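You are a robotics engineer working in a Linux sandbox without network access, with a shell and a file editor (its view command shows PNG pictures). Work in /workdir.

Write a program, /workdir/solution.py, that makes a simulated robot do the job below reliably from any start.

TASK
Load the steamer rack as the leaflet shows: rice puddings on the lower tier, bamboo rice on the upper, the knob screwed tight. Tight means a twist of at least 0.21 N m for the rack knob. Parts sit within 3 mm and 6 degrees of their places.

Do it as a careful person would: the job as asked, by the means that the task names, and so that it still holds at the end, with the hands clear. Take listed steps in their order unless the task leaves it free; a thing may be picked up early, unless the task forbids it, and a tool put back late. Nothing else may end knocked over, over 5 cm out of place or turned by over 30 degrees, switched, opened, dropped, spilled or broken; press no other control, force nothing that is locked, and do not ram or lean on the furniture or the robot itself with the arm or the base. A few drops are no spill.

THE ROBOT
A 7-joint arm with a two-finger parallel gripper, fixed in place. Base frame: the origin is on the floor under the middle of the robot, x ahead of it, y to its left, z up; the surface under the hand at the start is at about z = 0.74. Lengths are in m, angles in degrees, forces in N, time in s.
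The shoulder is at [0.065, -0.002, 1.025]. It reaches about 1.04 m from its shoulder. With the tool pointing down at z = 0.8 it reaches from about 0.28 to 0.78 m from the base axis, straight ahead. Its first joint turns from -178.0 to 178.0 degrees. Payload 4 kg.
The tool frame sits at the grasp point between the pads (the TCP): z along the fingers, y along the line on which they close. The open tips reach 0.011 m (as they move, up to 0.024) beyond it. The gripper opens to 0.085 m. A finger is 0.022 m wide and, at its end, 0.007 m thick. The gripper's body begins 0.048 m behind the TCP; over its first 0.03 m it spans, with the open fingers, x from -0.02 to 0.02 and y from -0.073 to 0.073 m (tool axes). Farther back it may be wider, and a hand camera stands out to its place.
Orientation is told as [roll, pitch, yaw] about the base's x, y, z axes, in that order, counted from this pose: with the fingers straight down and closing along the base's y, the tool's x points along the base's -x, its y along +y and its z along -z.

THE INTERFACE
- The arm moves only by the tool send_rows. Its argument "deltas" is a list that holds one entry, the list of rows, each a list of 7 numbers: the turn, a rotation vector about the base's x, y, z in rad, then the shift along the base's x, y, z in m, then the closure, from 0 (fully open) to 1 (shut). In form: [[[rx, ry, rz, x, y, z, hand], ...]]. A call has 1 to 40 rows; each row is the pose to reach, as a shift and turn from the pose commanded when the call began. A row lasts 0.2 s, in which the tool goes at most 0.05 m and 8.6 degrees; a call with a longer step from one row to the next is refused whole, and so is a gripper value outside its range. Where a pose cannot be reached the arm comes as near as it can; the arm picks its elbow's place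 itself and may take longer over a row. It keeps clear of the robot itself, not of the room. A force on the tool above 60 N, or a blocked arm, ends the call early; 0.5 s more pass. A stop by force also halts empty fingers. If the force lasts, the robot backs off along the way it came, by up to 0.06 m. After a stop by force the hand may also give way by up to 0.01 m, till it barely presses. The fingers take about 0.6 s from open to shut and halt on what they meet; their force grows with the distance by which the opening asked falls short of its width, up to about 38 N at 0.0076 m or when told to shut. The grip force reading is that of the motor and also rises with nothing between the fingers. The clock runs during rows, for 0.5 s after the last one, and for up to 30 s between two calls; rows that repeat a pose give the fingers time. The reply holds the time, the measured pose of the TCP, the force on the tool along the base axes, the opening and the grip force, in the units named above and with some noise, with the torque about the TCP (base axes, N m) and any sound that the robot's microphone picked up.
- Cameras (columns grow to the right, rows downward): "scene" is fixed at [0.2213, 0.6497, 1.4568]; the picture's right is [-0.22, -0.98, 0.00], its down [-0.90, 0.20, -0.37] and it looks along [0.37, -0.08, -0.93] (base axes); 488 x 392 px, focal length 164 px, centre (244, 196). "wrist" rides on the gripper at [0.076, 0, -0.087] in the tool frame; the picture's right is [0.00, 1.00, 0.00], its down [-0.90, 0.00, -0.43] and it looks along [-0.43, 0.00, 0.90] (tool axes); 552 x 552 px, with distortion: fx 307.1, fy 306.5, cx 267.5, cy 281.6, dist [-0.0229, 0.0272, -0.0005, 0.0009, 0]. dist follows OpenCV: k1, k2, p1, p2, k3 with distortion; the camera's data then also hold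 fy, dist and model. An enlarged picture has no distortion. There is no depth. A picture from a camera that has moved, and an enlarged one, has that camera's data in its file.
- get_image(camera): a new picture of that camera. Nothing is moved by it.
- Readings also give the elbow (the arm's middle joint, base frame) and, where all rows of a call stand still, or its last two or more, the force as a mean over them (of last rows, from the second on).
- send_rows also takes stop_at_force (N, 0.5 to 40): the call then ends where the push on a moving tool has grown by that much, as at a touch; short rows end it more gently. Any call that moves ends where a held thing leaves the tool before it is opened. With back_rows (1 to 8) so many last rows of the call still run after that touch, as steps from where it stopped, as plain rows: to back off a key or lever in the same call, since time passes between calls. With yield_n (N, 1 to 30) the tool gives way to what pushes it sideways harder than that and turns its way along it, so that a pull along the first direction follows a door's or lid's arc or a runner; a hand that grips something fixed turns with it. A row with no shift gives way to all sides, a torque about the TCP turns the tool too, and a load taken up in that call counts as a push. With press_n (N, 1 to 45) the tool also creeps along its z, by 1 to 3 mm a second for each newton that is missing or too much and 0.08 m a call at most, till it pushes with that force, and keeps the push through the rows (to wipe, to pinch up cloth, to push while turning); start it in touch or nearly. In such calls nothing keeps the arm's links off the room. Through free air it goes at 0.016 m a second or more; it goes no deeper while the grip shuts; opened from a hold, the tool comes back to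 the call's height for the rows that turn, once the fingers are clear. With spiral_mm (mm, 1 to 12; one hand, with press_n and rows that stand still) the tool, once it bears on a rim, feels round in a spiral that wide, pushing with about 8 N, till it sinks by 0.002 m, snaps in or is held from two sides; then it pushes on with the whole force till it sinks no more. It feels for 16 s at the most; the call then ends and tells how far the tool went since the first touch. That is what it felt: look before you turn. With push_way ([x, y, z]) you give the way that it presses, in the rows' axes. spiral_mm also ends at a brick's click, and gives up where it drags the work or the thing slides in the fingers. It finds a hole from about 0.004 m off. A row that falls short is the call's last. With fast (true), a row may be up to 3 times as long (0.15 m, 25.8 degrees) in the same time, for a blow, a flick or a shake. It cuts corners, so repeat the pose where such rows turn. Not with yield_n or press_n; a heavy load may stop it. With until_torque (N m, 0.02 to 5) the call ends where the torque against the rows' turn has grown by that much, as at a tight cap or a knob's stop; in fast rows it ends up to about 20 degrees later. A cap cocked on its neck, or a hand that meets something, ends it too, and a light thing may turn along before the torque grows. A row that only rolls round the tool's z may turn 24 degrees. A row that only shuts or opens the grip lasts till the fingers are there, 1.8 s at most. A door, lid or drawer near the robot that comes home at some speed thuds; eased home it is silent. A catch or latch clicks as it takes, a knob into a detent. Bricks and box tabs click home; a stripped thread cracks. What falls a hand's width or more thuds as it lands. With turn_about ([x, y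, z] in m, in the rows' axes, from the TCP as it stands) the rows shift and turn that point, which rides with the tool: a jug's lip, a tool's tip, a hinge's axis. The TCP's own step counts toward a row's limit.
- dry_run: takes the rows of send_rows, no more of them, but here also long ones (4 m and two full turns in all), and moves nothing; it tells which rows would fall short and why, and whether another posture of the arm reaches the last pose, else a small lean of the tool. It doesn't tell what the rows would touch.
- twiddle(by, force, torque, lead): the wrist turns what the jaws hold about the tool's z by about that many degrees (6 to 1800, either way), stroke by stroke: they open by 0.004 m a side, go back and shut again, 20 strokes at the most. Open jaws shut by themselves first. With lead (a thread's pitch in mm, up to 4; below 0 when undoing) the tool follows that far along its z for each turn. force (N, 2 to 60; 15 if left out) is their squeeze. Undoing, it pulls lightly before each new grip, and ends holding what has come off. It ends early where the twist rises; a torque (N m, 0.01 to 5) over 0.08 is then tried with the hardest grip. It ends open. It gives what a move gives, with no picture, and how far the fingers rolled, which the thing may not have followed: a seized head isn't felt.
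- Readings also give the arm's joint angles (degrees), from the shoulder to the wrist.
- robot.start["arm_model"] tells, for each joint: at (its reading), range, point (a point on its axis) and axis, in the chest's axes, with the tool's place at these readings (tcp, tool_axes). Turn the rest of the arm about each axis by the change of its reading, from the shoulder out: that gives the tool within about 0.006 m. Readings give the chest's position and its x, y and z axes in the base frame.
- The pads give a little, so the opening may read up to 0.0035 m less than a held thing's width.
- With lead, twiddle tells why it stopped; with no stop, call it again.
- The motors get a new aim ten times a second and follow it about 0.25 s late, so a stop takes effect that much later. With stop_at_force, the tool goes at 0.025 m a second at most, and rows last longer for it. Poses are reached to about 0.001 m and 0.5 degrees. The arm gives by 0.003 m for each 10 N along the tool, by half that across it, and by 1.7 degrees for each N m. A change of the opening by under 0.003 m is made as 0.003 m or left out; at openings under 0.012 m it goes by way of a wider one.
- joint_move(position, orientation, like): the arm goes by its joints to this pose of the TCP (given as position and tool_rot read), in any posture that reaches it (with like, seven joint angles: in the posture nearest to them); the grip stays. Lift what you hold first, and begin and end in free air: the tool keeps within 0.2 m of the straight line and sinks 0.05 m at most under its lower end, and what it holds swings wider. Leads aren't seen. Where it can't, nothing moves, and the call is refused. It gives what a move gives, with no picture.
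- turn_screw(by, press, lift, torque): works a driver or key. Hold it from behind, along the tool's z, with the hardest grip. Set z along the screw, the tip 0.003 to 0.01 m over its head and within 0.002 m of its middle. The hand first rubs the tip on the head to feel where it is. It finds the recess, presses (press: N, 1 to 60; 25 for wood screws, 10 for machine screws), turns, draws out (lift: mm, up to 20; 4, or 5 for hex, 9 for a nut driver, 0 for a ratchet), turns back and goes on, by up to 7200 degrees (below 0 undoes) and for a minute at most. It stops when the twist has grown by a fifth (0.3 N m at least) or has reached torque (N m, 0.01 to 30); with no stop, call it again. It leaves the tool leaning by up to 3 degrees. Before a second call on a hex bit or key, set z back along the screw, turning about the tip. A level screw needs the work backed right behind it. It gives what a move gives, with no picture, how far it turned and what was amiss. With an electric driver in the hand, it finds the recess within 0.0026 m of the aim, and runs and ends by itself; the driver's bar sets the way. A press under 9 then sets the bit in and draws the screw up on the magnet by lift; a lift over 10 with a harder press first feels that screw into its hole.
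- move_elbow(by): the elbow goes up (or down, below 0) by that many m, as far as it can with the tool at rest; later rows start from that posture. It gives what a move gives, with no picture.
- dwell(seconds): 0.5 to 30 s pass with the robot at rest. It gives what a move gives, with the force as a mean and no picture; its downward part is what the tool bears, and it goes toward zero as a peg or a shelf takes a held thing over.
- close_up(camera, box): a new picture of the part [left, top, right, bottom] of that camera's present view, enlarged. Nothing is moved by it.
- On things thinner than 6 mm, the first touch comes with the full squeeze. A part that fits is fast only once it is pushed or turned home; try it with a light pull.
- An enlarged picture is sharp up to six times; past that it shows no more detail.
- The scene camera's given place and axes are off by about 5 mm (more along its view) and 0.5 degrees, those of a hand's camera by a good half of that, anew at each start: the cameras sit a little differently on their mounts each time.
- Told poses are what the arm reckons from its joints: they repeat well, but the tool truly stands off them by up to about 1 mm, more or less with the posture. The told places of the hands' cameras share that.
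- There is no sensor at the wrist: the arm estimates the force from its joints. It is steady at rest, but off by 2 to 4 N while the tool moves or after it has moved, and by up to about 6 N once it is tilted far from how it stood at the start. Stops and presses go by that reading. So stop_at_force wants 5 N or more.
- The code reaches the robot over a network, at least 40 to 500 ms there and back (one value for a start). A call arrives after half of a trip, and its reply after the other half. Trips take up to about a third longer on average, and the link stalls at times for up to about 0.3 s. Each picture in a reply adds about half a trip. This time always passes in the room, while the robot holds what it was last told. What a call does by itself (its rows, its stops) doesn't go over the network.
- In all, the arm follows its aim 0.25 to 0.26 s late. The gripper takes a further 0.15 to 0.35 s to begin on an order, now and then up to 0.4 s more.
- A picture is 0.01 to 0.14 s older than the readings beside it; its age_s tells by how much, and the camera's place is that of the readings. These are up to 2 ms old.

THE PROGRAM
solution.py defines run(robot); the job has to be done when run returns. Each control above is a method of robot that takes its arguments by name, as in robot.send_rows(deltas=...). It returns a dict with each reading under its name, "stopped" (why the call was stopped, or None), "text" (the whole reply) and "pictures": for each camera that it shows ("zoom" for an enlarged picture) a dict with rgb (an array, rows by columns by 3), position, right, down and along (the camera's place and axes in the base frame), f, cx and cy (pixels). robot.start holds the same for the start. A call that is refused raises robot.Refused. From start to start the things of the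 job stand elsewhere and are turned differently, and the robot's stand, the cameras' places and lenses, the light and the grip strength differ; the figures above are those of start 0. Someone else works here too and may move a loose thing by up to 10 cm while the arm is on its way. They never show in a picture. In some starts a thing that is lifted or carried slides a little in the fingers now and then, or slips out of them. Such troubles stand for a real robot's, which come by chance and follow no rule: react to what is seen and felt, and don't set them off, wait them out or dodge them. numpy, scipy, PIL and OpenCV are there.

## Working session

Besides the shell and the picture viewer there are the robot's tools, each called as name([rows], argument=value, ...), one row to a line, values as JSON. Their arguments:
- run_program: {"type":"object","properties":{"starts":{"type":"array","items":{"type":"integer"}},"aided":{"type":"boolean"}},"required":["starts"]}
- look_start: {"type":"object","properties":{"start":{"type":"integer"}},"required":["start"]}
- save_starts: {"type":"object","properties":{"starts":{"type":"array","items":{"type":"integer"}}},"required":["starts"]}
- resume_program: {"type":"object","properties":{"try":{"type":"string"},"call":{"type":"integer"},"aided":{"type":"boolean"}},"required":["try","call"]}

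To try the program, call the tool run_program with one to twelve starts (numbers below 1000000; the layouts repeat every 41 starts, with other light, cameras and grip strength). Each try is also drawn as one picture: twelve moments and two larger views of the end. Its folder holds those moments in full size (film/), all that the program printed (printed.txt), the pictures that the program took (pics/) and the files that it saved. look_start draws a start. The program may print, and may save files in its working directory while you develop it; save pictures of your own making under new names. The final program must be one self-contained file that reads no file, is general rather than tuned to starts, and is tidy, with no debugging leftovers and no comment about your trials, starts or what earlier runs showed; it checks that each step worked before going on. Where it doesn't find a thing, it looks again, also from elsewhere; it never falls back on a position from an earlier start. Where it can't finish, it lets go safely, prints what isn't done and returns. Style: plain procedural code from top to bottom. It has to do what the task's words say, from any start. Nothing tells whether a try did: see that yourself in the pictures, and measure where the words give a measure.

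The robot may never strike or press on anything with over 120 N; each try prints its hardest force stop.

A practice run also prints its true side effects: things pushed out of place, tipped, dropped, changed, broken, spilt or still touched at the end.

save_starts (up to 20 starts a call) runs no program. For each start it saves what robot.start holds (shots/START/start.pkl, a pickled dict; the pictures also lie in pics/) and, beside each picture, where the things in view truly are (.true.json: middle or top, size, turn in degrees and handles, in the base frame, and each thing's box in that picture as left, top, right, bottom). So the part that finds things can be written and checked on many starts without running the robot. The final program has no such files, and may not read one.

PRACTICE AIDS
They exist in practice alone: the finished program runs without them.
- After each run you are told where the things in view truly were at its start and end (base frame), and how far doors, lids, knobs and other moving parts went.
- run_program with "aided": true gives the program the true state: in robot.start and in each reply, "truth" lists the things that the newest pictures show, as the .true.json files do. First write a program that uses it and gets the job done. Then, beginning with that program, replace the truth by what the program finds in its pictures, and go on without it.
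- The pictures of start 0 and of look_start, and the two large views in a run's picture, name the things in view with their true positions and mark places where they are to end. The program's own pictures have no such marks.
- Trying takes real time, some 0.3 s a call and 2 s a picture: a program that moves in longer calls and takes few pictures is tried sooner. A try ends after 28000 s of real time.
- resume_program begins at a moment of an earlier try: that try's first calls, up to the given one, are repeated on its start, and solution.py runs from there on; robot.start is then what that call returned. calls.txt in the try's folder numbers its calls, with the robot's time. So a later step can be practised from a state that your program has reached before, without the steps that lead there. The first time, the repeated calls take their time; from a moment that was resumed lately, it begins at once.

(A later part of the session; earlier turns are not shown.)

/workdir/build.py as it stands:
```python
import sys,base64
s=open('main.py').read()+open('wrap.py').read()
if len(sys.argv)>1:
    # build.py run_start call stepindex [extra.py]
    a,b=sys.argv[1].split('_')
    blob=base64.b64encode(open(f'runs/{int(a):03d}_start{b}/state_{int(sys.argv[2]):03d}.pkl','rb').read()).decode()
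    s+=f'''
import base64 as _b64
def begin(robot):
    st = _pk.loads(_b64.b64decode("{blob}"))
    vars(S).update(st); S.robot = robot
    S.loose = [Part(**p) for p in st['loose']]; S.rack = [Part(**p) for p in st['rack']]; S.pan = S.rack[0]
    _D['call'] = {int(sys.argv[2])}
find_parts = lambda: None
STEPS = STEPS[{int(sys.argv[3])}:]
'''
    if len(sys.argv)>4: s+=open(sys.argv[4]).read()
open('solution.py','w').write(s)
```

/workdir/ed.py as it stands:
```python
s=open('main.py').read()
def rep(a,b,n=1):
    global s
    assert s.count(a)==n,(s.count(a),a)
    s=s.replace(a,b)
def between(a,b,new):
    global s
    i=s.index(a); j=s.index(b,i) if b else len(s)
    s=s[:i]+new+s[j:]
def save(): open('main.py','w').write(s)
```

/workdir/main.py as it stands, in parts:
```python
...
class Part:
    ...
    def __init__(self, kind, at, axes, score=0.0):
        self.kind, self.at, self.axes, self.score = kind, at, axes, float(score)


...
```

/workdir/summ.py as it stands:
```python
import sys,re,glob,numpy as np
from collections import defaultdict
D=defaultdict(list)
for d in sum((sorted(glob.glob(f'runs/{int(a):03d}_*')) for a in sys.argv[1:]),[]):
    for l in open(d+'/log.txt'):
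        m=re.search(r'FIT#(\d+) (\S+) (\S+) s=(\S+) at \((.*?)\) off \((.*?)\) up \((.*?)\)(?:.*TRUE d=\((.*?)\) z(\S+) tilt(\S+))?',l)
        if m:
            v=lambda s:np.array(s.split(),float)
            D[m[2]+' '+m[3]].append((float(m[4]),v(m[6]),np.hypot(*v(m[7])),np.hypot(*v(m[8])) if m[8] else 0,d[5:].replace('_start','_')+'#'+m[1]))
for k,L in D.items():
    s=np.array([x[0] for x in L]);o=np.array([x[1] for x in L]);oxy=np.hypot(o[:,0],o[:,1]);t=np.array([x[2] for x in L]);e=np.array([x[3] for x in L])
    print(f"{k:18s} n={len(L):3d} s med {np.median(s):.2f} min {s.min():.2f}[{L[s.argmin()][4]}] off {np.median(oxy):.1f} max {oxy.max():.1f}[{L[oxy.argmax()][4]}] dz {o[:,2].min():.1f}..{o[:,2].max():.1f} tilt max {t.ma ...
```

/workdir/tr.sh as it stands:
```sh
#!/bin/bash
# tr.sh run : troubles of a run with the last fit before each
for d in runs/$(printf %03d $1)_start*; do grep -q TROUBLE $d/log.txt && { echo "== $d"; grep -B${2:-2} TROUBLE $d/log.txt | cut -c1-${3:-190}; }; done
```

run_program(starts=[18,19,23,24,25,26,27,28], aided=true)

```text
start 18: the program ran to its end; ended at 1384 s after 498 calls; force stops 0; side effects: none; picture: runs/022_start18/film.png
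truly, at the start (base frame, m): steamer pan middle [0.438, 0.444, 0.843], turned -40.0 degrees; steamer tier middle [0.226, 0.422, 0.754], turned -45.0 degrees; rice pudding cup middle [0.431, 0.165, 0.765], turned -45.0 degrees; rice pudding cup middle [0.547, 0.049, 0.765], turned -45.0 degrees; rice pudding cup middle [0.544, 0.162, 0.765], turned -45.0 degrees; rice pudding cup middle [0.599, 0.217, 0.765], turned -45.0 degrees; rice pudding cup middle [0.596, 0.33, 0.765], turned -45.0 degrees; brass spacer middle [0.316, 0.328, 0.76], turned -81.0 degrees; steamer tier middle [0.329, 0.758, 0.754], turned -107.0 degrees; bamboo rice tube middle [0.489, 0.107, 0.77], turned -45.0 degrees; bamboo rice tube middle [0.486, 0.22, 0.77], turned -45.0 degrees; bamboo rice tube middle [0.602, 0.104, 0.77], turned -45.0 degrees; bamboo rice tube middle [0.541, 0.275, 0.77], turned -45.0 degrees; bamboo rice tube middle [0.657, 0.159, 0.77], turned -45.0 degrees; brass spacer middle [0.331, 0.235, 0.76], turned 2.0 degrees; drip hood middle [0.094, 0.581, 0.757], turned -59.0 degrees
truly, at the end (base frame, m): steamer pan middle [0.413, 0.507, 0.843], turned -40.0 degrees; steamer tier middle [0.413, 0.506, 0.782], turned -106.0 degrees; drip hood middle [0.413, 0.506, 0.913], turned -98.0 degrees; rack knob middle [0.413, 0.507, 0.942], turned 86.0 degrees
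tier: the pan is not where it was
The rack is loaded and its knob is tight.
calls 498 clock 1383.7 MB 550

start 19: the program ran to its end; ended at 1185 s after 499 calls; force stops 0; side effects: none; picture: runs/022_start19/film.png
truly, at the start (base frame, m): steamer pan middle [0.476, 0.373, 0.843], turned -44.0 degrees; steamer tier middle [0.261, 0.386, 0.754], turned -45.0 degrees; rice pudding cup middle [0.49, 0.115, 0.765], turned -44.0 degrees; rice pudding cup middle [0.607, 0.0, 0.765], turned -44.0 degrees; rice pudding cup middle [0.603, 0.114, 0.765], turned -44.0 degrees; rice pudding cup middle [0.657, 0.169, 0.765], turned -44.0 degrees; rice pudding cup middle [0.653, 0.282, 0.765], turned -44.0 degrees; brass spacer middle [0.388, 0.147, 0.76], turned -165.0 degrees; steamer tier middle [0.292, 0.696, 0.754], turned -109.0 degrees; bamboo rice tube middle [0.548, 0.058, 0.77], turned -44.0 degrees; bamboo rice tube middle [0.544, 0.171, 0.77], turned -44.0 degrees; bamboo rice tube middle [0.661, 0.056, 0.77], turned -44.0 degrees; bamboo rice tube middle [0.599, 0.227, 0.77], turned -44.0 degrees; bamboo rice tube middle [0.716, 0.112, 0.77], turned -44.0 degrees; brass spacer middle [0.323, 0.226, 0.76], turned -47.0 degrees; drip hood middle [0.078, 0.499, 0.757], turned 153.0 degrees
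truly, at the end (base frame, m): steamer pan middle [0.476, 0.374, 0.843], turned -44.0 degrees; steamer tier middle [0.477, 0.374, 0.782], turned -49.0 degrees; rice pudding cup middle [0.428, 0.404, 0.792], turned 44.0 degrees; rice pudding cup middle [0.435, 0.337, 0.792], turned -33.0 degrees; steamer tier middle [0.476, 0.373, 0.85], turned -122.0 degrees; bamboo rice tube middle [0.428, 0.403, 0.865], turned -18.0 degrees; bamboo rice tube middle [0.433, 0.336, 0.865], turned -1.0 degrees; drip hood middle [0.476, 0.374, 0.913], turned 104.0 degrees; rack knob middle [0.476, 0.374, 0.942], turned 69.0 degrees
The rack is loaded and its knob is tight.
calls 499 clock 1184.5 MB 534

start 23: the program ran to its end; ended at 1247 s after 505 calls; force stops 0; side effects: none; picture: runs/022_start23/film.png
truly, at the start (base frame, m): steamer pan middle [0.546, 0.072, 0.843], turned -94.0 degrees; steamer tier middle [0.382, 0.242, 0.754], turned -90.0 degrees; rice pudding cup middle [0.374, -0.11, 0.765], turned -91.0 degrees; rice pudding cup middle [0.371, -0.274, 0.765], turned -91.0 degrees; rice pudding cup middle [0.451, -0.193, 0.765], turned -91.0 degrees; rice pudding cup middle [0.529, -0.194, 0.765], turned -91.0 degrees; rice pudding cup middle [0.608, -0.113, 0.765], turned -91.0 degrees; brass spacer middle [0.407, 0.055, 0.76], turned -73.0 degrees; steamer tier middle [0.66, 0.321, 0.754], turned -2.0 degrees; bamboo rice tube middle [0.373, -0.192, 0.77], turned -91.0 degrees; bamboo rice tube middle [0.452, -0.111, 0.77], turned -91.0 degrees; bamboo rice tube middle [0.449, -0.275, 0.77], turned -91.0 degrees; bamboo rice tube middle [0.53, -0.112, 0.77], turned -91.0 degrees; bamboo rice tube middle [0.527, -0.276, 0.77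], turned -91.0 degrees; brass spacer middle [0.333, 0.103, 0.76], turned -108.0 degrees; drip hood middle [0.414, 0.458, 0.757], turned -100.0 degrees
truly, at the end (base frame, m): steamer pan middle [0.546, 0.072, 0.843], turned -94.0 degrees; steamer tier middle [0.546, 0.07, 0.85], turned -79.0 degrees; rice pudding cup middle [0.584, 0.114, 0.792], turned -57.0 degrees; rice pudding cup middle [0.518, 0.12, 0.792], turned -52.0 degrees; rice pudding cup middle [0.491, 0.06, 0.792], turned -62.0 degrees; steamer tier middle [0.548, 0.072, 0.782], turned -5.0 degrees; bamboo rice tube middle [0.585, 0.113, 0.865], turned -127.0 degrees; bamboo rice tube middle [0.518, 0.121, 0.865], turned -57.0 degrees; bamboo rice tube middle [0.489, 0.06, 0.865], turned -61.0 degrees; drip hood middle [0.547, 0.071, 0.913], turned -154.0 degrees; rack knob middle [0.546, 0.072, 0.942], turned -101.0 degrees; pudding tray middle [0.49, -0.193, 0.746], turned -91.0 degrees
The rack is loaded and its knob is tight.
calls 505 clock 1246.9 MB 620

start 24: the program ran to its end; ended at 1330 s after 557 calls; force stops 0; side effects: none; picture: runs/022_start24/film.png
truly, at the start (base frame, m): steamer pan middle [0.49, 0.367, 0.843], turned -44.0 degrees; steamer tier middle [0.262, 0.407, 0.754], turned -54.0 degrees; rice pudding cup middle [0.47, 0.117, 0.765], turned -47.0 degrees; rice pudding cup middle [0.581, -0.004, 0.765], turned -47.0 degrees; rice pudding cup middle [0.583, 0.109, 0.765], turned -47.0 degrees; rice pudding cup middle [0.64, 0.162, 0.765], turned -47.0 degrees; rice pudding cup middle [0.641, 0.276, 0.765], turned -47.0 degrees; brass spacer middle [0.357, 0.319, 0.76], turned -82.0 degrees; steamer tier middle [0.332, 0.717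, 0.754], turned -165.0 degrees; bamboo rice tube middle [0.525, 0.056, 0.77], turned -47.0 degrees; bamboo rice tube middle [0.527, 0.17, 0.77], turned -47.0 degrees; bamboo rice tube middle [0.638, 0.049, 0.77], turned -47.0 degrees; bamboo rice tube middle [0.584, 0.223, 0.77], turned -47.0 degrees; bamboo rice tube middle [0.696, 0.102, 0.77], turned -47.0 degrees; brass spacer middle [0.418, 0.224, 0.76], turned -108.0 degrees; drip hood middle [0.124, 0.565, 0.757], turned -50.0 degrees
truly, at the end (base frame, m): steamer pan middle [0.49, 0.368, 0.843], turned -44.0 degrees; steamer tier middle [0.491, 0.367, 0.85], turned -59.0 degrees; rice pudding cup middle [0.441, 0.338, 0.792], turned -38.0 degrees; steamer tier middle [0.49, 0.368, 0.782], turned 157.0 degrees; bamboo rice tube middle [0.441, 0.339, 0.865], turned -13.0 degrees; drip hood middle [0.491, 0.367, 0.913], turned -93.0 degrees; rack knob middle [0.49, 0.368, 0.942], turned 36.0 degrees
tier: the tier slipped out of the fingers
cup: the cup is not where it was
spacer: the spacer slipped out of the fingers
The rack is loaded and its knob is tight.
calls 557 clock 1329.7 MB 553

start 25: the program ran to its end; ended at 1352 s after 510 calls; force stops 0; side effects: none; picture: runs/022_start25/film.png
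truly, at the start (base frame, m): steamer pan middle [0.323, 0.443, 0.843], turned -45.0 degrees; steamer tier middle [0.12, 0.457, 0.754], turned -45.0 degrees; rice pudding cup middle [0.33, 0.192, 0.765], turned -42.0 degrees; rice pudding cup middle [0.453, 0.083, 0.765], turned -42.0 degrees; rice pudding cup middle [0.443, 0.195, 0.765], turned -42.0 degrees; rice pudding cup middle [0.495, 0.254, 0.765], turned -42.0 degrees; rice pudding cup middle [0.486, 0.366, 0.765], turned -42.0 degrees; steamer tier middle [0.189, 0.776, 0.754], turned -167.0 degrees; bamboo rice tube middle [0.392, 0.137, 0.77], turned -42.0 degrees; bamboo rice tube middle [0.382, 0.25, 0.77], turned -42.0 degrees; bamboo rice tube middle [0.505, 0.141, 0.77], turned -42.0 degrees; bamboo rice tube middle [0.434, 0.308, 0.77], turned -42.0 degrees; bamboo rice tube middle [0.556, 0.199, 0.77], turned -42.0 degrees; brass spacer middle [0.166, 0.324, 0.76], turned -14.0 degrees; drip hood middle [0.005, 0.633, 0.757], turned -36.0 degrees; rack knob middle [0.254, 0.321, 0.752], turned -109.0 degrees
truly, at the end (base frame, m): steamer pan middle [0.323, 0.443, 0.843], turned -45.0 degrees; steamer tier middle [0.324, 0.443, 0.85], turned -43.0 degrees; steamer tier middle [0.323, 0.443, 0.782], turned 179.0 degrees; drip hood middle [0.324, 0.444, 0.913], turned -78.0 degrees; rack knob middle [0.323, 0.443, 0.942], turned 99.0 degrees; pudding tray middle [0.469, 0.225, 0.746], turned -42.0 degrees
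tier: the tier is not where it was
The rack is loaded and its knob is tight.
calls 510 clock 1351.5 MB 460

start 26: the program ran to its end; ended at 1185 s after 490 calls; force stops 0; side effects: none; picture: runs/022_start26/film.png
truly, at the start (base frame, m): steamer pan middle [0.361, 0.387, 0.843], turned -46.0 degrees; steamer tier middle [0.154, 0.434, 0.754], turned -46.0 degrees; rice pudding cup middle [0.365, 0.157, 0.765], turned -48.0 degrees; rice pudding cup middle [0.476, 0.036, 0.765], turned -48.0 degrees; rice pudding cup middle [0.478, 0.149, 0.765], turned -48.0 degrees; rice pudding cup middle [0.536, 0.202, 0.765], turned -48.0 degrees; rice pudding cup middle [0.538, 0.315, 0.765], turned -48.0 degrees; brass spacer middle [0.284, 0.222, 0.76], turned 14.0 degrees; steamer tier middle [0.334, 0.653, 0.754], turned -135.0 degrees; bamboo rice tube middle [0.42, 0.097, 0.77], turned -48.0 degrees; bamboo rice tube middle [0.423, 0.21, 0.77], turned -48.0 degrees; bamboo rice tube middle [0.533, 0.089, 0.77], turned -48.0 degrees; bamboo rice tube middle [0.48, 0.262, 0.77], turned -48.0 degrees; bamboo rice tube middle [0.591, 0.141, 0.77], turned -48.0 degrees; brass spacer middle [0.162, 0.265, 0.76], turned 63.0 degrees; drip hood middle [0.011, 0.603, 0.757], turned -38.0 degrees
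truly, at the end (base frame, m): steamer pan middle [0.361, 0.387, 0.843], turned -46.0 degrees; steamer tier middle [0.361, 0.387, 0.85], turned -99.0 degrees; rice pudding cup middle [0.304, 0.396, 0.792], turned -2.0 degrees; steamer tier middle [0.36, 0.387, 0.782], turned -170.0 degrees; bamboo rice tube middle [0.305, 0.396, 0.865], turned -8.0 degrees; drip hood middle [0.361, 0.388, 0.913], turned -84.0 degrees; rack knob middle [0.361, 0.387, 0.942], turned 147.0 degrees; pudding tray middle [0.507, 0.176, 0.746], turned -48.0 degrees
The rack is loaded and its knob is tight.
calls 490 clock 1184.5 MB 467

start 27: the program ran to its end; ended at 1352 s after 550 calls; force stops 0; side effects: none; picture: runs/022_start27/film.png
truly, at the start (base frame, m): steamer pan middle [0.439, 0.415, 0.843], turned -46.0 degrees; steamer tier middle [0.215, 0.442, 0.754], turned -47.0 degrees; rice pudding cup middle [0.439, 0.156, 0.765], turned -42.0 degrees; rice pudding cup middle [0.56, 0.046, 0.765], turned -42.0 degrees; rice pudding cup middle [0.552, 0.159, 0.765], turned -42.0 degrees; rice pudding cup middle [0.604, 0.216, 0.765], turned -42.0 degrees; rice pudding cup middle [0.596, 0.329, 0.765], turned -42.0 degrees; brass spacer middle [0.321, 0.266, 0.76], turned 156.0 degrees; steamer tier middle [0.355, 0.64, 0.754], turned 159.0 degrees; bamboo rice tube middle [0.499, 0.101, 0.77], turned -42.0 degrees; bamboo rice tube middle [0.491, 0.214, 0.77], turned -42.0 degrees; bamboo rice tube middle [0.612, 0.104, 0.77], turned -42.0 degrees; bamboo rice tube middle [0.544, 0.272, 0.77], turned -42.0 degrees; bamboo rice tube middle [0.665, 0.161, 0.77], turned -42.0 degrees; brass spacer middle [0.341, 0.197, 0.76], turned 73.0 degrees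; drip hood middle [0.037, 0.558, 0.757], turned -32.0 degrees
truly, at the end (base frame, m): steamer pan middle [0.439, 0.414, 0.843], turned -46.0 degrees; steamer tier middle [0.439, 0.413, 0.782], turned -43.0 degrees; rice pudding cup middle [0.387, 0.438, 0.792], turned 2.0 degrees; rice pudding cup middle [0.399, 0.373, 0.792], turned -38.0 degrees; steamer tier middle [0.438, 0.415, 0.85], turned 101.0 degrees; bamboo rice tube middle [0.386, 0.438, 0.865], turned -13.0 degrees; bamboo rice tube middle [0.399, 0.372, 0.865], turned 1.0 degrees; drip hood middle [0.439, 0.414, 0.913], turned -71.0 degrees; rack knob middle [0.439, 0.414, 0.942], turned 90.0 degrees
tier: the tier slipped out of the fingers
cup: the cup is not where it was
cup: the cup slipped out of the fingers
The rack is loaded and its knob is tight.
calls 550 clock 1352.0 MB 605

start 28: the program ran to its end; ended at 1218 s after 526 calls; force stops 0; side effects: none; picture: runs/022_start28/film.png
truly, at the start (base frame, m): steamer pan middle [0.405, 0.498, 0.843], turned -42.0 degrees; steamer tier middle [0.191, 0.528, 0.754], turned -45.0 degrees; rice pudding cup middle [0.409, 0.25, 0.765], turned -43.0 degrees; rice pudding cup middle [0.528, 0.137, 0.765], turned -43.0 degrees; rice pudding cup middle [0.522, 0.25, 0.765], turned -43.0 degrees; rice pudding cup middle [0.576, 0.306, 0.765], turned -43.0 degrees; rice pudding cup middle [0.57, 0.42, 0.765], turned -43.0 degrees; brass spacer middle [0.208, 0.33, 0.76], turned -61.0 degrees; steamer tier middle [0.283, 0.841, 0.754], turned -58.0 degrees; bamboo rice tube middle [0.468, 0.193, 0.77], turned -43.0 degrees; bamboo rice tube middle [0.463, 0.306, 0.77], turned -43.0 degrees; bamboo rice tube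 middle [0.582, 0.193, 0.77], turned -43.0 degrees; bamboo rice tube middle [0.516, 0.363, 0.77], turned -43.0 degrees; bamboo rice tube middle [0.635, 0.25, 0.77], turned -43.0 degrees; brass spacer middle [0.241, 0.401, 0.76], turned 127.0 degrees; drip hood middle [0.049, 0.695, 0.757], turned 69.0 degrees
truly, at the end (base frame, m): steamer pan middle [0.405, 0.498, 0.843], turned -42.0 degrees; steamer tier middle [0.406, 0.497, 0.782], turned -35.0 degrees; rice pudding cup middle [0.372, 0.452, 0.792], turned -39.0 degrees; drip hood middle [0.406, 0.498, 0.913], turned 27.0 degrees; rack knob middle [0.405, 0.498, 0.942], turned -86.0 degrees
cup: the cup is not where it was
tube: the tube slipped out of the fingers
The rack is loaded and its knob is tight.
calls 526 clock 1218.0 MB 470
```

run_program(starts=[23], aided=true)

```text
start 23: the program ran to its end; ended at 319 s after 137 calls; force stops 0; side effects: none; picture: runs/023_start23/film.png
truly, at the start (base frame, m): steamer pan middle [0.546, 0.072, 0.843], turned -94.0 degrees; steamer tier middle [0.382, 0.242, 0.754], turned -90.0 degrees; rice pudding cup middle [0.374, -0.11, 0.765], turned -91.0 degrees; rice pudding cup middle [0.371, -0.274, 0.765], turned -91.0 degrees; rice pudding cup middle [0.451, -0.193, 0.765], turned -91.0 degrees; rice pudding cup middle [0.529, -0.194, 0.765], turned -91.0 degrees; rice pudding cup middle [0.608, -0.113, 0.765], turned -91.0 degrees; brass spacer middle [0.407, 0.055, 0.76], turned -73.0 degrees; steamer tier middle [0.66, 0.321, 0.754], turned -2.0 degrees; bamboo rice tube middle [0.373, -0.192, 0.77], turned -91.0 degrees; bamboo rice tube middle [0.452, -0.111, 0.77], turned -91.0 degrees; bamboo rice tube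 middle [0.449, -0.275, 0.77], turned -91.0 degrees; bamboo rice tube middle [0.53, -0.112, 0.77], turned -91.0 degrees; bamboo rice tube middle [0.527, -0.276, 0.77], turned -91.0 degrees; brass spacer middle [0.333, 0.103, 0.76], turned -108.0 degrees; drip hood middle [0.414, 0.458, 0.757], turned -100.0 degrees
truly, at the end (base frame, m): steamer pan middle [0.546, 0.072, 0.843], turned -94.0 degrees; steamer tier middle [0.382, 0.242, 0.754], turned -90.0 degrees; rice pudding cup middle [0.599, 0.049, 0.791], turned -44.0 degrees; rice pudding cup middle [0.371, -0.274, 0.765], turned -91.0 degrees; rice pudding cup middle [0.451, -0.193, 0.765], turned -91.0 degrees; rice pudding cup middle [0.529, -0.194, 0.765], turned -91.0 degrees; rice pudding cup middle [0.608, -0.113, 0.765], turned -91.0 degrees; brass spacer middle [0.407, 0.055, 0.76], turned -73.0 degrees; steamer tier middle [0.547, 0.072, 0.782], turned -5.0 degrees; bamboo rice tube middle [0.373, -0.192, 0.77], turned -91.0 degrees; bamboo rice tube middle [0.452, -0.111, 0.77], turned -91.0 degrees; bamboo rice tube middle [0.449, -0.275, 0.77], turned -91.0 degrees; bamboo rice tube middle [0.53, -0.112, 0.77], turned -91.0 degrees; bamboo rice tube middle [0.527, -0.276, 0.77], turned -91.0 degrees; brass spacer middle [0.333, 0.103, 0.76], turned -108.0 degrees; drip hood middle [0.414, 0.458, 0.757], turned -100.0 degrees
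cup: the cup is not where it was
The rack is loaded and its knob is tight.
calls 137 clock 318.9 MB 631
```

```bash
cd /workdir && grep -n "MEM" runs/023_start23/log.txt | sed -E 's/^(.{70}).*(MEM.*)/\1 \2/'; python - <<'E'
from PIL import Image
import glob
print({Image.open(f).size for f in glob.glob('runs/023_start23/pics/*.png')})
E
python -c "import cv2;print(cv2.__version__, cv2.getNumThreads())"
```

```text
1:[  0    0.0] >> survey ['tier']  MEM peak 95 now 95
6:[  6   18.8] send_rows n=10 d=(-29.3 241.3 0.3) h=0.00  -> (59.0 578 MEM peak 162 now 113
9:[ 12   32.3] send_rows n=12 d=(262.7 64.1 -0.4) h=0.00  -> (539.8 32 MEM peak 180 now 155
44:[ 43  100.6] send_rows n=10 d=(-29.0 240.9 0.1) h=0.00  -> (59.3 57 MEM peak 287 now 243
45:[ 45  106.5] send_rows n=12 d=(271.5 -67.1 1.0) h=0.00  -> (331.2 5 MEM peak 308 now 256
47:[ 49  118.5] send_rows n=12 d=(262.6 64.1 0.1) h=0.00  -> (539.4 32 MEM peak 334 now 297
48:[ 51  125.0] send_rows n=12 d=(-152.6 -236.2 -0.1) h=0.00  -> (385. MEM peak 393 now 345
49:[ 53  130.9] send_rows n=10 d=(249.4 -26.9 -0.7) h=0.00  -> (636.1  MEM peak 436 now 398
50:[ 55  137.3] send_rows n=12 d=(-39.3 -277.3 0.7) h=0.00  -> (596.7  MEM peak 512 now 473
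51:[ 57  143.6] send_rows n=10 d=(-218.2 100.6 -0.6) h=0.00  -> (378.0 MEM peak 591 now 534
69:      knob(398 110) 0.93   MEM peak 631 now 557
{(552, 552), (488, 392)}
4.12.0 2
```

```bash
cd /workdir && python - <<'E'
from ed import *
rep('''= kind, at, axes, float(score)''','''= kind, np.array(at), axes, float(score)''')
save()
E
python build.py; python summ.py 22 | cut -c1-150 | head -40; ./tr.sh 22 2 150 | cut -c1-150 | head -50
```

```text
calibrate tier     n= 48 s med 0.92 min 0.88[022_25#6] off 4.0 max 14.7[022_24#1] dz -8.5..7.3 tilt max 0.6[022_28#4] true max 11.7
find_pan pan       n= 66 s med 0.91 min 0.11[022_18#7] off 0.4 max 23.0[022_18#7] dz -1.1..1.0 tilt max 0.0[022_18#7] true max 47.9
fit_top pan        n= 10 s med 0.91 min 0.04[022_18#8] off 0.7 max 2.4[022_18#8] dz -0.1..0.9 tilt max 0.0[022_18#8] true max 72.9
approach tier      n= 38 s med 0.80 min 0.17[022_25#9] off 0.4 max 14.9[022_25#9] dz -0.4..0.6 tilt max 0.0[022_18#13] true max 50.3
check_grip tier    n= 18 s med 0.61 min 0.56[022_23#12] off 1.0 max 2.2[022_23#68] dz -0.5..0.7 tilt max 0.8[022_28#71] true max 3.0
seen_near tier     n= 16 s med 0.84 min 0.82[022_25#17] off 0.4 max 1.1[022_25#17] dz -0.3..0.5 tilt max 0.4[022_27#17] true max 3.3
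approach cup       n= 88 s med 0.90 min 0.13[022_27#37] off 0.4 max 17.2[022_28#23] dz -1.3..1.0 tilt max 0.0[022_18#18] true max 43.9
fit_top tier       n=332 s med 0.91 min 0.54[022_27#67] off 0.4 max 1.6[022_27#114] dz -1.0..0.8 tilt max 3.8[022_27#106] true max 3.6
check_grip cup     n= 80 s med 0.84 min 0.79[022_25#61] off 0.6 max 4.6[022_26#35] dz -1.1..1.9 tilt max 3.9[022_26#47] true max 3.3
seen_near cup      n= 40 s med 0.90 min 0.84[022_25#26] off 0.7 max 1.6[022_27#70] dz -2.9..0.3 tilt max 2.9[022_27#35] true max 2.9
approach spacer    n= 34 s med 0.92 min 0.86[022_24#68] off 0.5 max 1.6[022_23#59] dz -0.8..0.2 tilt max 0.0[022_18#63] true max 2.7
check_grip spacer  n= 16 s med 0.80 min 0.74[022_28#125] off 1.1 max 2.9[022_25#122] dz -1.4..0.7 tilt max 2.0[022_24#130] true max 2.3
seen_near spacer   n= 16 s med 0.86 min 0.79[022_28#66] off 0.7 max 1.6[022_27#131] dz -0.9..0.1 tilt max 1.2[022_27#131] true max 3.3
approach tube      n= 82 s med 0.96 min 0.91[022_25#93] off 0.4 max 2.3[022_19#70] dz -0.5..0.7 tilt max 0.0[022_18#74] true max 3.0
check_grip tube    n= 80 s med 0.85 min 0.72[022_25#90] off 0.9 max 2.9[022_24#122] dz -5.7..1.0 tilt max 1.1[022_19#110] true max 2.9
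seen_near tube     n= 40 s med 0.93 min 0.86[022_25#91] off 0.8 max 1.7[022_19#114] dz -2.8..0.6 tilt max 3.5[022_27#99] true max 3.9
approach hood      n= 16 s med 0.92 min 0.84[022_19#121] off 0.4 max 1.4[022_19#121] dz -0.2..0.3 tilt max 0.0[022_18#125] true max 2.8
check_grip hood    n=  8 s med 0.72 min 0.58[022_28#131] off 1.2 max 3.0[022_26#122] dz -0.9..0.0 tilt max 1.1[022_18#127] true max 2.3
seen_near hood     n=  8 s med 0.77 min 0.75[022_27#137] off 0.3 max 1.0[022_25#129] dz -0.5..0.4 tilt max 0.5[022_19#125] true max 3.3
approach knob      n= 16 s med 0.84 min 0.76[022_27#139] off 0.5 max 1.6[022_26#124] dz -0.2..1.3 tilt max 0.0[022_18#129] true max 1.0
fit_top hood       n= 16 s med 0.82 min 0.79[022_18#131] off 0.3 max 0.4[022_18#131] dz -0.3..0.4 tilt max 0.5[022_25#132] true max 2.9
check_grip knob    n=  8 s med 0.83 min 0.81[022_23#130] off 1.3 max 4.1[022_24#142] dz -2.3..-0.8 tilt max 1.8[022_19#130] true max 1.5
seen_near knob     n=  9 s med 0.79 min 0.71[022_24#143] off 0.4 max 2.3[022_24#143] dz -0.3..4.3 tilt max 1.6[022_25#135] true max 1.8
== runs/022_start18
[ 44  120.9] send_rows n=9 d=(1.1 0.3 -0.2) h=0.00  -> (471.1 335.2 281.3) err (0.3 -0.8 0.3) F (-1.7 2.2 0.2) T (-0.23 -0.18 -0.22) gap 85.1/0 j (27 
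[ 45  120.9]   FIT#7 find_pan pan s=0.11 at (426.2 461.0 0.7) off (-10.8 20.3 -0.2) up (0.0 0.0) yaw -0.0 TRUE d=(13.2 -46.0) z0 tilt0 yaw-40.0
[ 45  120.9] !! TROUBLE the pan is not where it was
== runs/022_start24
[ 58  143.7] send_rows n=2 d=(-0.0 0.0 20.0) h=1.00  -> (327.2 711.6 53.1) err (0.6 -0.3 0.5) F (0.2 -1.9 1.9) T (0.24 0.31 0.10) gap 0.0/24 j (85 63 
[ 58  143.7]    TEXT stopped in row 2: the held thing left the tool; the commanded pose is now the measured one
[ 58  143.7] !! TROUBLE the tier slipped out of the fingers
--
[100  244.6] send_rows n=16 d=(0.5 0.2 -38.8) h=0.26 {'stop_at_force': 7} -> (470.6 116.5 80.8) err (0.0 0.4 0.8) F (0.4 -1.6 0.6) T (0.30 0.29 0.08) 
[101  244.6]   FIT#19 approach cup s=0.15 at (458.6 127.7 4.2) off (-12.2 11.6 -0.6) up (0.0 -0.0) yaw 0.0 TRUE d=(-41.4 14.7) z4 tilt0 yaw-48.0
[101  244.6] !! TROUBLE the cup is not where it was
--
[265  571.6] send_rows n=9 d=(0.0 -0.0 217.0) h=1.00  -> (350.2 318.4 181.6) err (-0.7 0.1 -99.2) F (1.3 1.9 1.1) T (0.01 0.43 -0.23) gap 0.0/27 j (65
[265  571.6]    TEXT stopped in row 5: the held thing left the tool; the commanded pose is now the measured one
[265  571.6] !! TROUBLE the spacer slipped out of the fingers
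== runs/022_start25
[ 49  129.5] send_rows n=17 d=(-0.9 0.2 -40.0) h=0.58 {'stop_at_force': 7} -> (193.8 770.5 62.3) err (0.4 -0.2 -0.0) F (-2.3 -2.9 -2.6) T (0.58 -0.10 
[ 50  129.5]   FIT#9 approach tier s=0.17 at (176.5 785.6 0.3) off (-13.1 7.2 -0.4) up (-0.0 0.0) yaw 30.6 TRUE d=(38.5 -32.4) z0 tilt0 yaw-167.0
[ 50  129.5] !! TROUBLE the tier is not where it was
== runs/022_start27
[ 57  136.7] send_rows n=9 d=(0.0 0.0 228.1) h=1.00  -> (205.0 441.2 130.0) err (0.0 -0.4 -150.8) F (-0.6 -1.7 0.5) T (0.14 -0.21 0.35) gap 0.0/29 j (
[ 57  136.7]    TEXT stopped in row 4: the held thing left the tool; the commanded pose is now the measured one
[ 57  136.7] !! TROUBLE the tier slipped out of the fingers
--
[146  338.2] send_rows n=17 d=(0.3 0.3 -39.7) h=0.26 {'stop_at_force': 7} -> (550.3 158.3 80.0) err (0.4 0.1 0.5) F (-1.1 0.6 1.3) T (-0.09 -0.12 0.01
[147  338.2]   FIT#37 approach cup s=0.13 at (544.8 170.6 3.0) off (-5.6 12.5 -1.3) up (0.0 0.0) yaw -0.0 TRUE d=(0.8 -17.4) z4 tilt0 yaw-41.0
[147  338.2] !! TROUBLE the cup is not where it was
--
[195  443.4] send_rows n=9 d=(0.0 0.0 210.6) h=1.00  -> (602.8 215.7 209.0) err (-0.3 -0.3 -71.8) F (-0.5 0.5 0.2) T (-0.34 -0.31 0.14) gap 5.3/2 j (4
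[195  443.4]    TEXT stopped in row 6: the held thing left the tool; the commanded pose is now the measured one
[195  443.4] !! TROUBLE the cup slipped out of the fingers
== runs/022_start28
[ 97  211.8] send_rows n=16 d=(2.2 0.1 -38.7) h=0.26 {'stop_at_force': 7} -> (526.2 138.0 80.3) err (-0.2 0.5 0.4) F (-0.5 -0.9 -0.2) T (0.12 -0.05 -0
[ 98  211.8]   FIT#23 approach cup s=0.16 at (514.3 150.1 4.4) off (-12.2 12.1 -0.2) up (0.0 -0.0) yaw 0.0 TRUE d=(5.3 -10.9) z4 tilt0 yaw-43.0
[ 98  211.8] !! TROUBLE the cup is not where it was
--
[275  571.8] send_rows n=8 d=(0.0 0.0 205.4) h=1.00  -> (467.4 194.2 186.3) err (0.0 -0.0 -94.3) F (0.4 1.9 0.2) T (-0.25 0.08 -0.19) gap 0.0/35 j (28
[275  571.8]    TEXT stopped in row 5: the held thing left the tool; the commanded pose is now the measured one
[275  571.8] !! TROUBLE the tube slipped out of the fingers
```

```bash
cd /workdir && python - <<'E'
import ast,re
src=open('main.py').read();t=ast.parse(src)
names=[n.name for n in t.body if isinstance(n,(ast.FunctionDef,ast.ClassDef))]
for n in t.body:
    if isinstance(n,ast.Assign): names+=[x.id for tg in n.targets for x in ast.walk(tg) if isinstance(x,ast.Name)]
print('unused top-level:',[n for n in names if len(re.findall(r'\b'+n+r'\b',src))<2])
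for f in [n for n in t.body if isinstance(n,ast.FunctionDef)]:
    st={x.id for x in ast.walk(f) if isinstance(x,ast.Name) and isinstance(x.ctx,ast.Store)}|{a.arg for a in f.args.args}
    ld={x.id for x in ast.walk(f) if isinstance(x,ast.Name) and isinstance(x.ctx,ast.Load)}
    if st-ld-{'_'}: print(f.name,'unused',st-ld-{'_'})
print('longest',max(map(len,src.split('\n'))),'lines',src.count('\n'))
print(re.findall(r'.*(?:open\(|truth|pickle|debug|TODO).*',src))
E
diff main_v2.py main.py | grep '^>' | cut -c1-130 | tail -n 62; cp main.py solution.py
```

```text
unused top-level: ['run']
longest 118 lines 1015
[]
>                       (0, 0, 23.8, 36.7, 0.25, np.inf), (0, 0, 21.5, 36.4, -np.inf, 0),
>                       (0, 0, 8.75, 35.7, -0.7, np.inf)]}
>         self.kind, self.at, self.axes, self.score = kind, np.array(at), axes, float(score)
> def rise(z):
>     """Go straight up to a height, unless the TCP is about there or above it."""
>     if S.at[2] < z - 8 * MM:
>         go(np.array([*S.at[:2], z]), S.heading, S.lean)
>     rise(S.table + TRAVEL)
> def edge_points(kind, fine=True):
>     for x, y, radius, z, *shows in EDGES[kind] + (FINE_EDGES.get(kind, []) if fine else []):
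>     close = half < 0.05
>     points, normals, _ = edge_points(guess.kind, close)
>     best, turned = np.float32(-1), 0
>         used = shown(pic, Part(guess.kind, guess.at, guess.axes @ spin(yaw))) if close else np.ones(len(points), bool)
>         best, turned = np.maximum(best, score), np.where(score > best, yaw, turned)
>                           guess.axes @ spin(turned[row, column]), best[row, column]))
>     """The best fit of a part within `half` of a guess; a tier may also have turned by `turn`.
> 
>     A cup or a tube that is free to tilt is also tried swung about the line between the pads.
>     """
>     for swing in range(-12, 13, 4) if guess.kind in FOOD and tilt_slack > 1 else (0,):
>         axes = Rotation.from_rotvec(np.radians(swing) * pic.tool[:, 1]).as_matrix() @ guess.axes
>         foot = guess.at + GRIP[guess.kind][1] * (guess.axes - axes)[:, 2]
>         for lift in rises:
>             fits += search(pic, Part(guess.kind, foot + lift * UP, axes), half, cell, yaws, 4, 4 * cell)
>         foot = np.array([*middle[:2], S.table + (TRAY_FLOOR if kind in FOOD else 0)])
>     rise(S.table + TRAVEL)
>                   tilt_slack=5 if expected.kind in FOOD else 2)
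>     entry = carry_point(seat(number) + HOVER * UP + aside, heading, lean)
>     travel(entry, heading, lean)
>         rise(entry[2])
> def set_on_post(knob, heading):
>     """Bring the knob onto the start of the post's thread; the fingers stay shut on it."""
>     turn = max(range(-160, 161, 8), key=lambda turn: merit(knob, azimuth(knob.at) + turn, 0, 0.07, [knob])
>                - abs(abs(turn) - 100) / 100)
>     pick(knob, azimuth(knob.at) + turn, 0)
>     carry_over_rack(heading, 0)
>     hood = top_of_rack()
>     lower_over_post(hood.at + HEIGHT["hood"] * hood.axes[:, 2], 7 * MM, heading, 0)
>     S.rack.append(in_hand())
> 
> 
> def tighten(knob, heading):
>     """Turn the knob by half turns in the middle of the wrist's range, until its twist stops two in a row."""
>     middle, offset = S.at, knob.at[2] - S.at[2]
>     for _ in range(30):
>         reply = note(S.robot.twiddle(by=180, force=15, torque=TWIST, lead=1))
>         S.closure, knob.at[2] = 1 - S.gap / FULL_GAP, S.at[2] + offset
>         go(np.array([*middle[:2], S.at[2]]), heading, 0)
>     heading = azimuth(S.pan.at) + 90
>     if wanted(kind):
>         set_on_post(loose(kind)[0], heading)
>     else:
>         approach(S.rack[-1], heading, 0)
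>         grasp(S.rack[-1])
>     tighten(S.rack[-1], heading)
>     foot = np.array([*top_of_rack().at[:2], next_foot(kind)[2]])
>     for turn in (90, 0, -90):
>         if in_place(seen_near(Part(kind, foot, np.eye(3))), foot):
>             return
>         missing = [f"{wanted(kind)} x {kind} not in place" for kind in COUNT if kind != "pan" and wanted(kind)]
>         print(f"Not done ({trouble}): " + ", ".join(missing + ["the knob not known to be tight."]))
```

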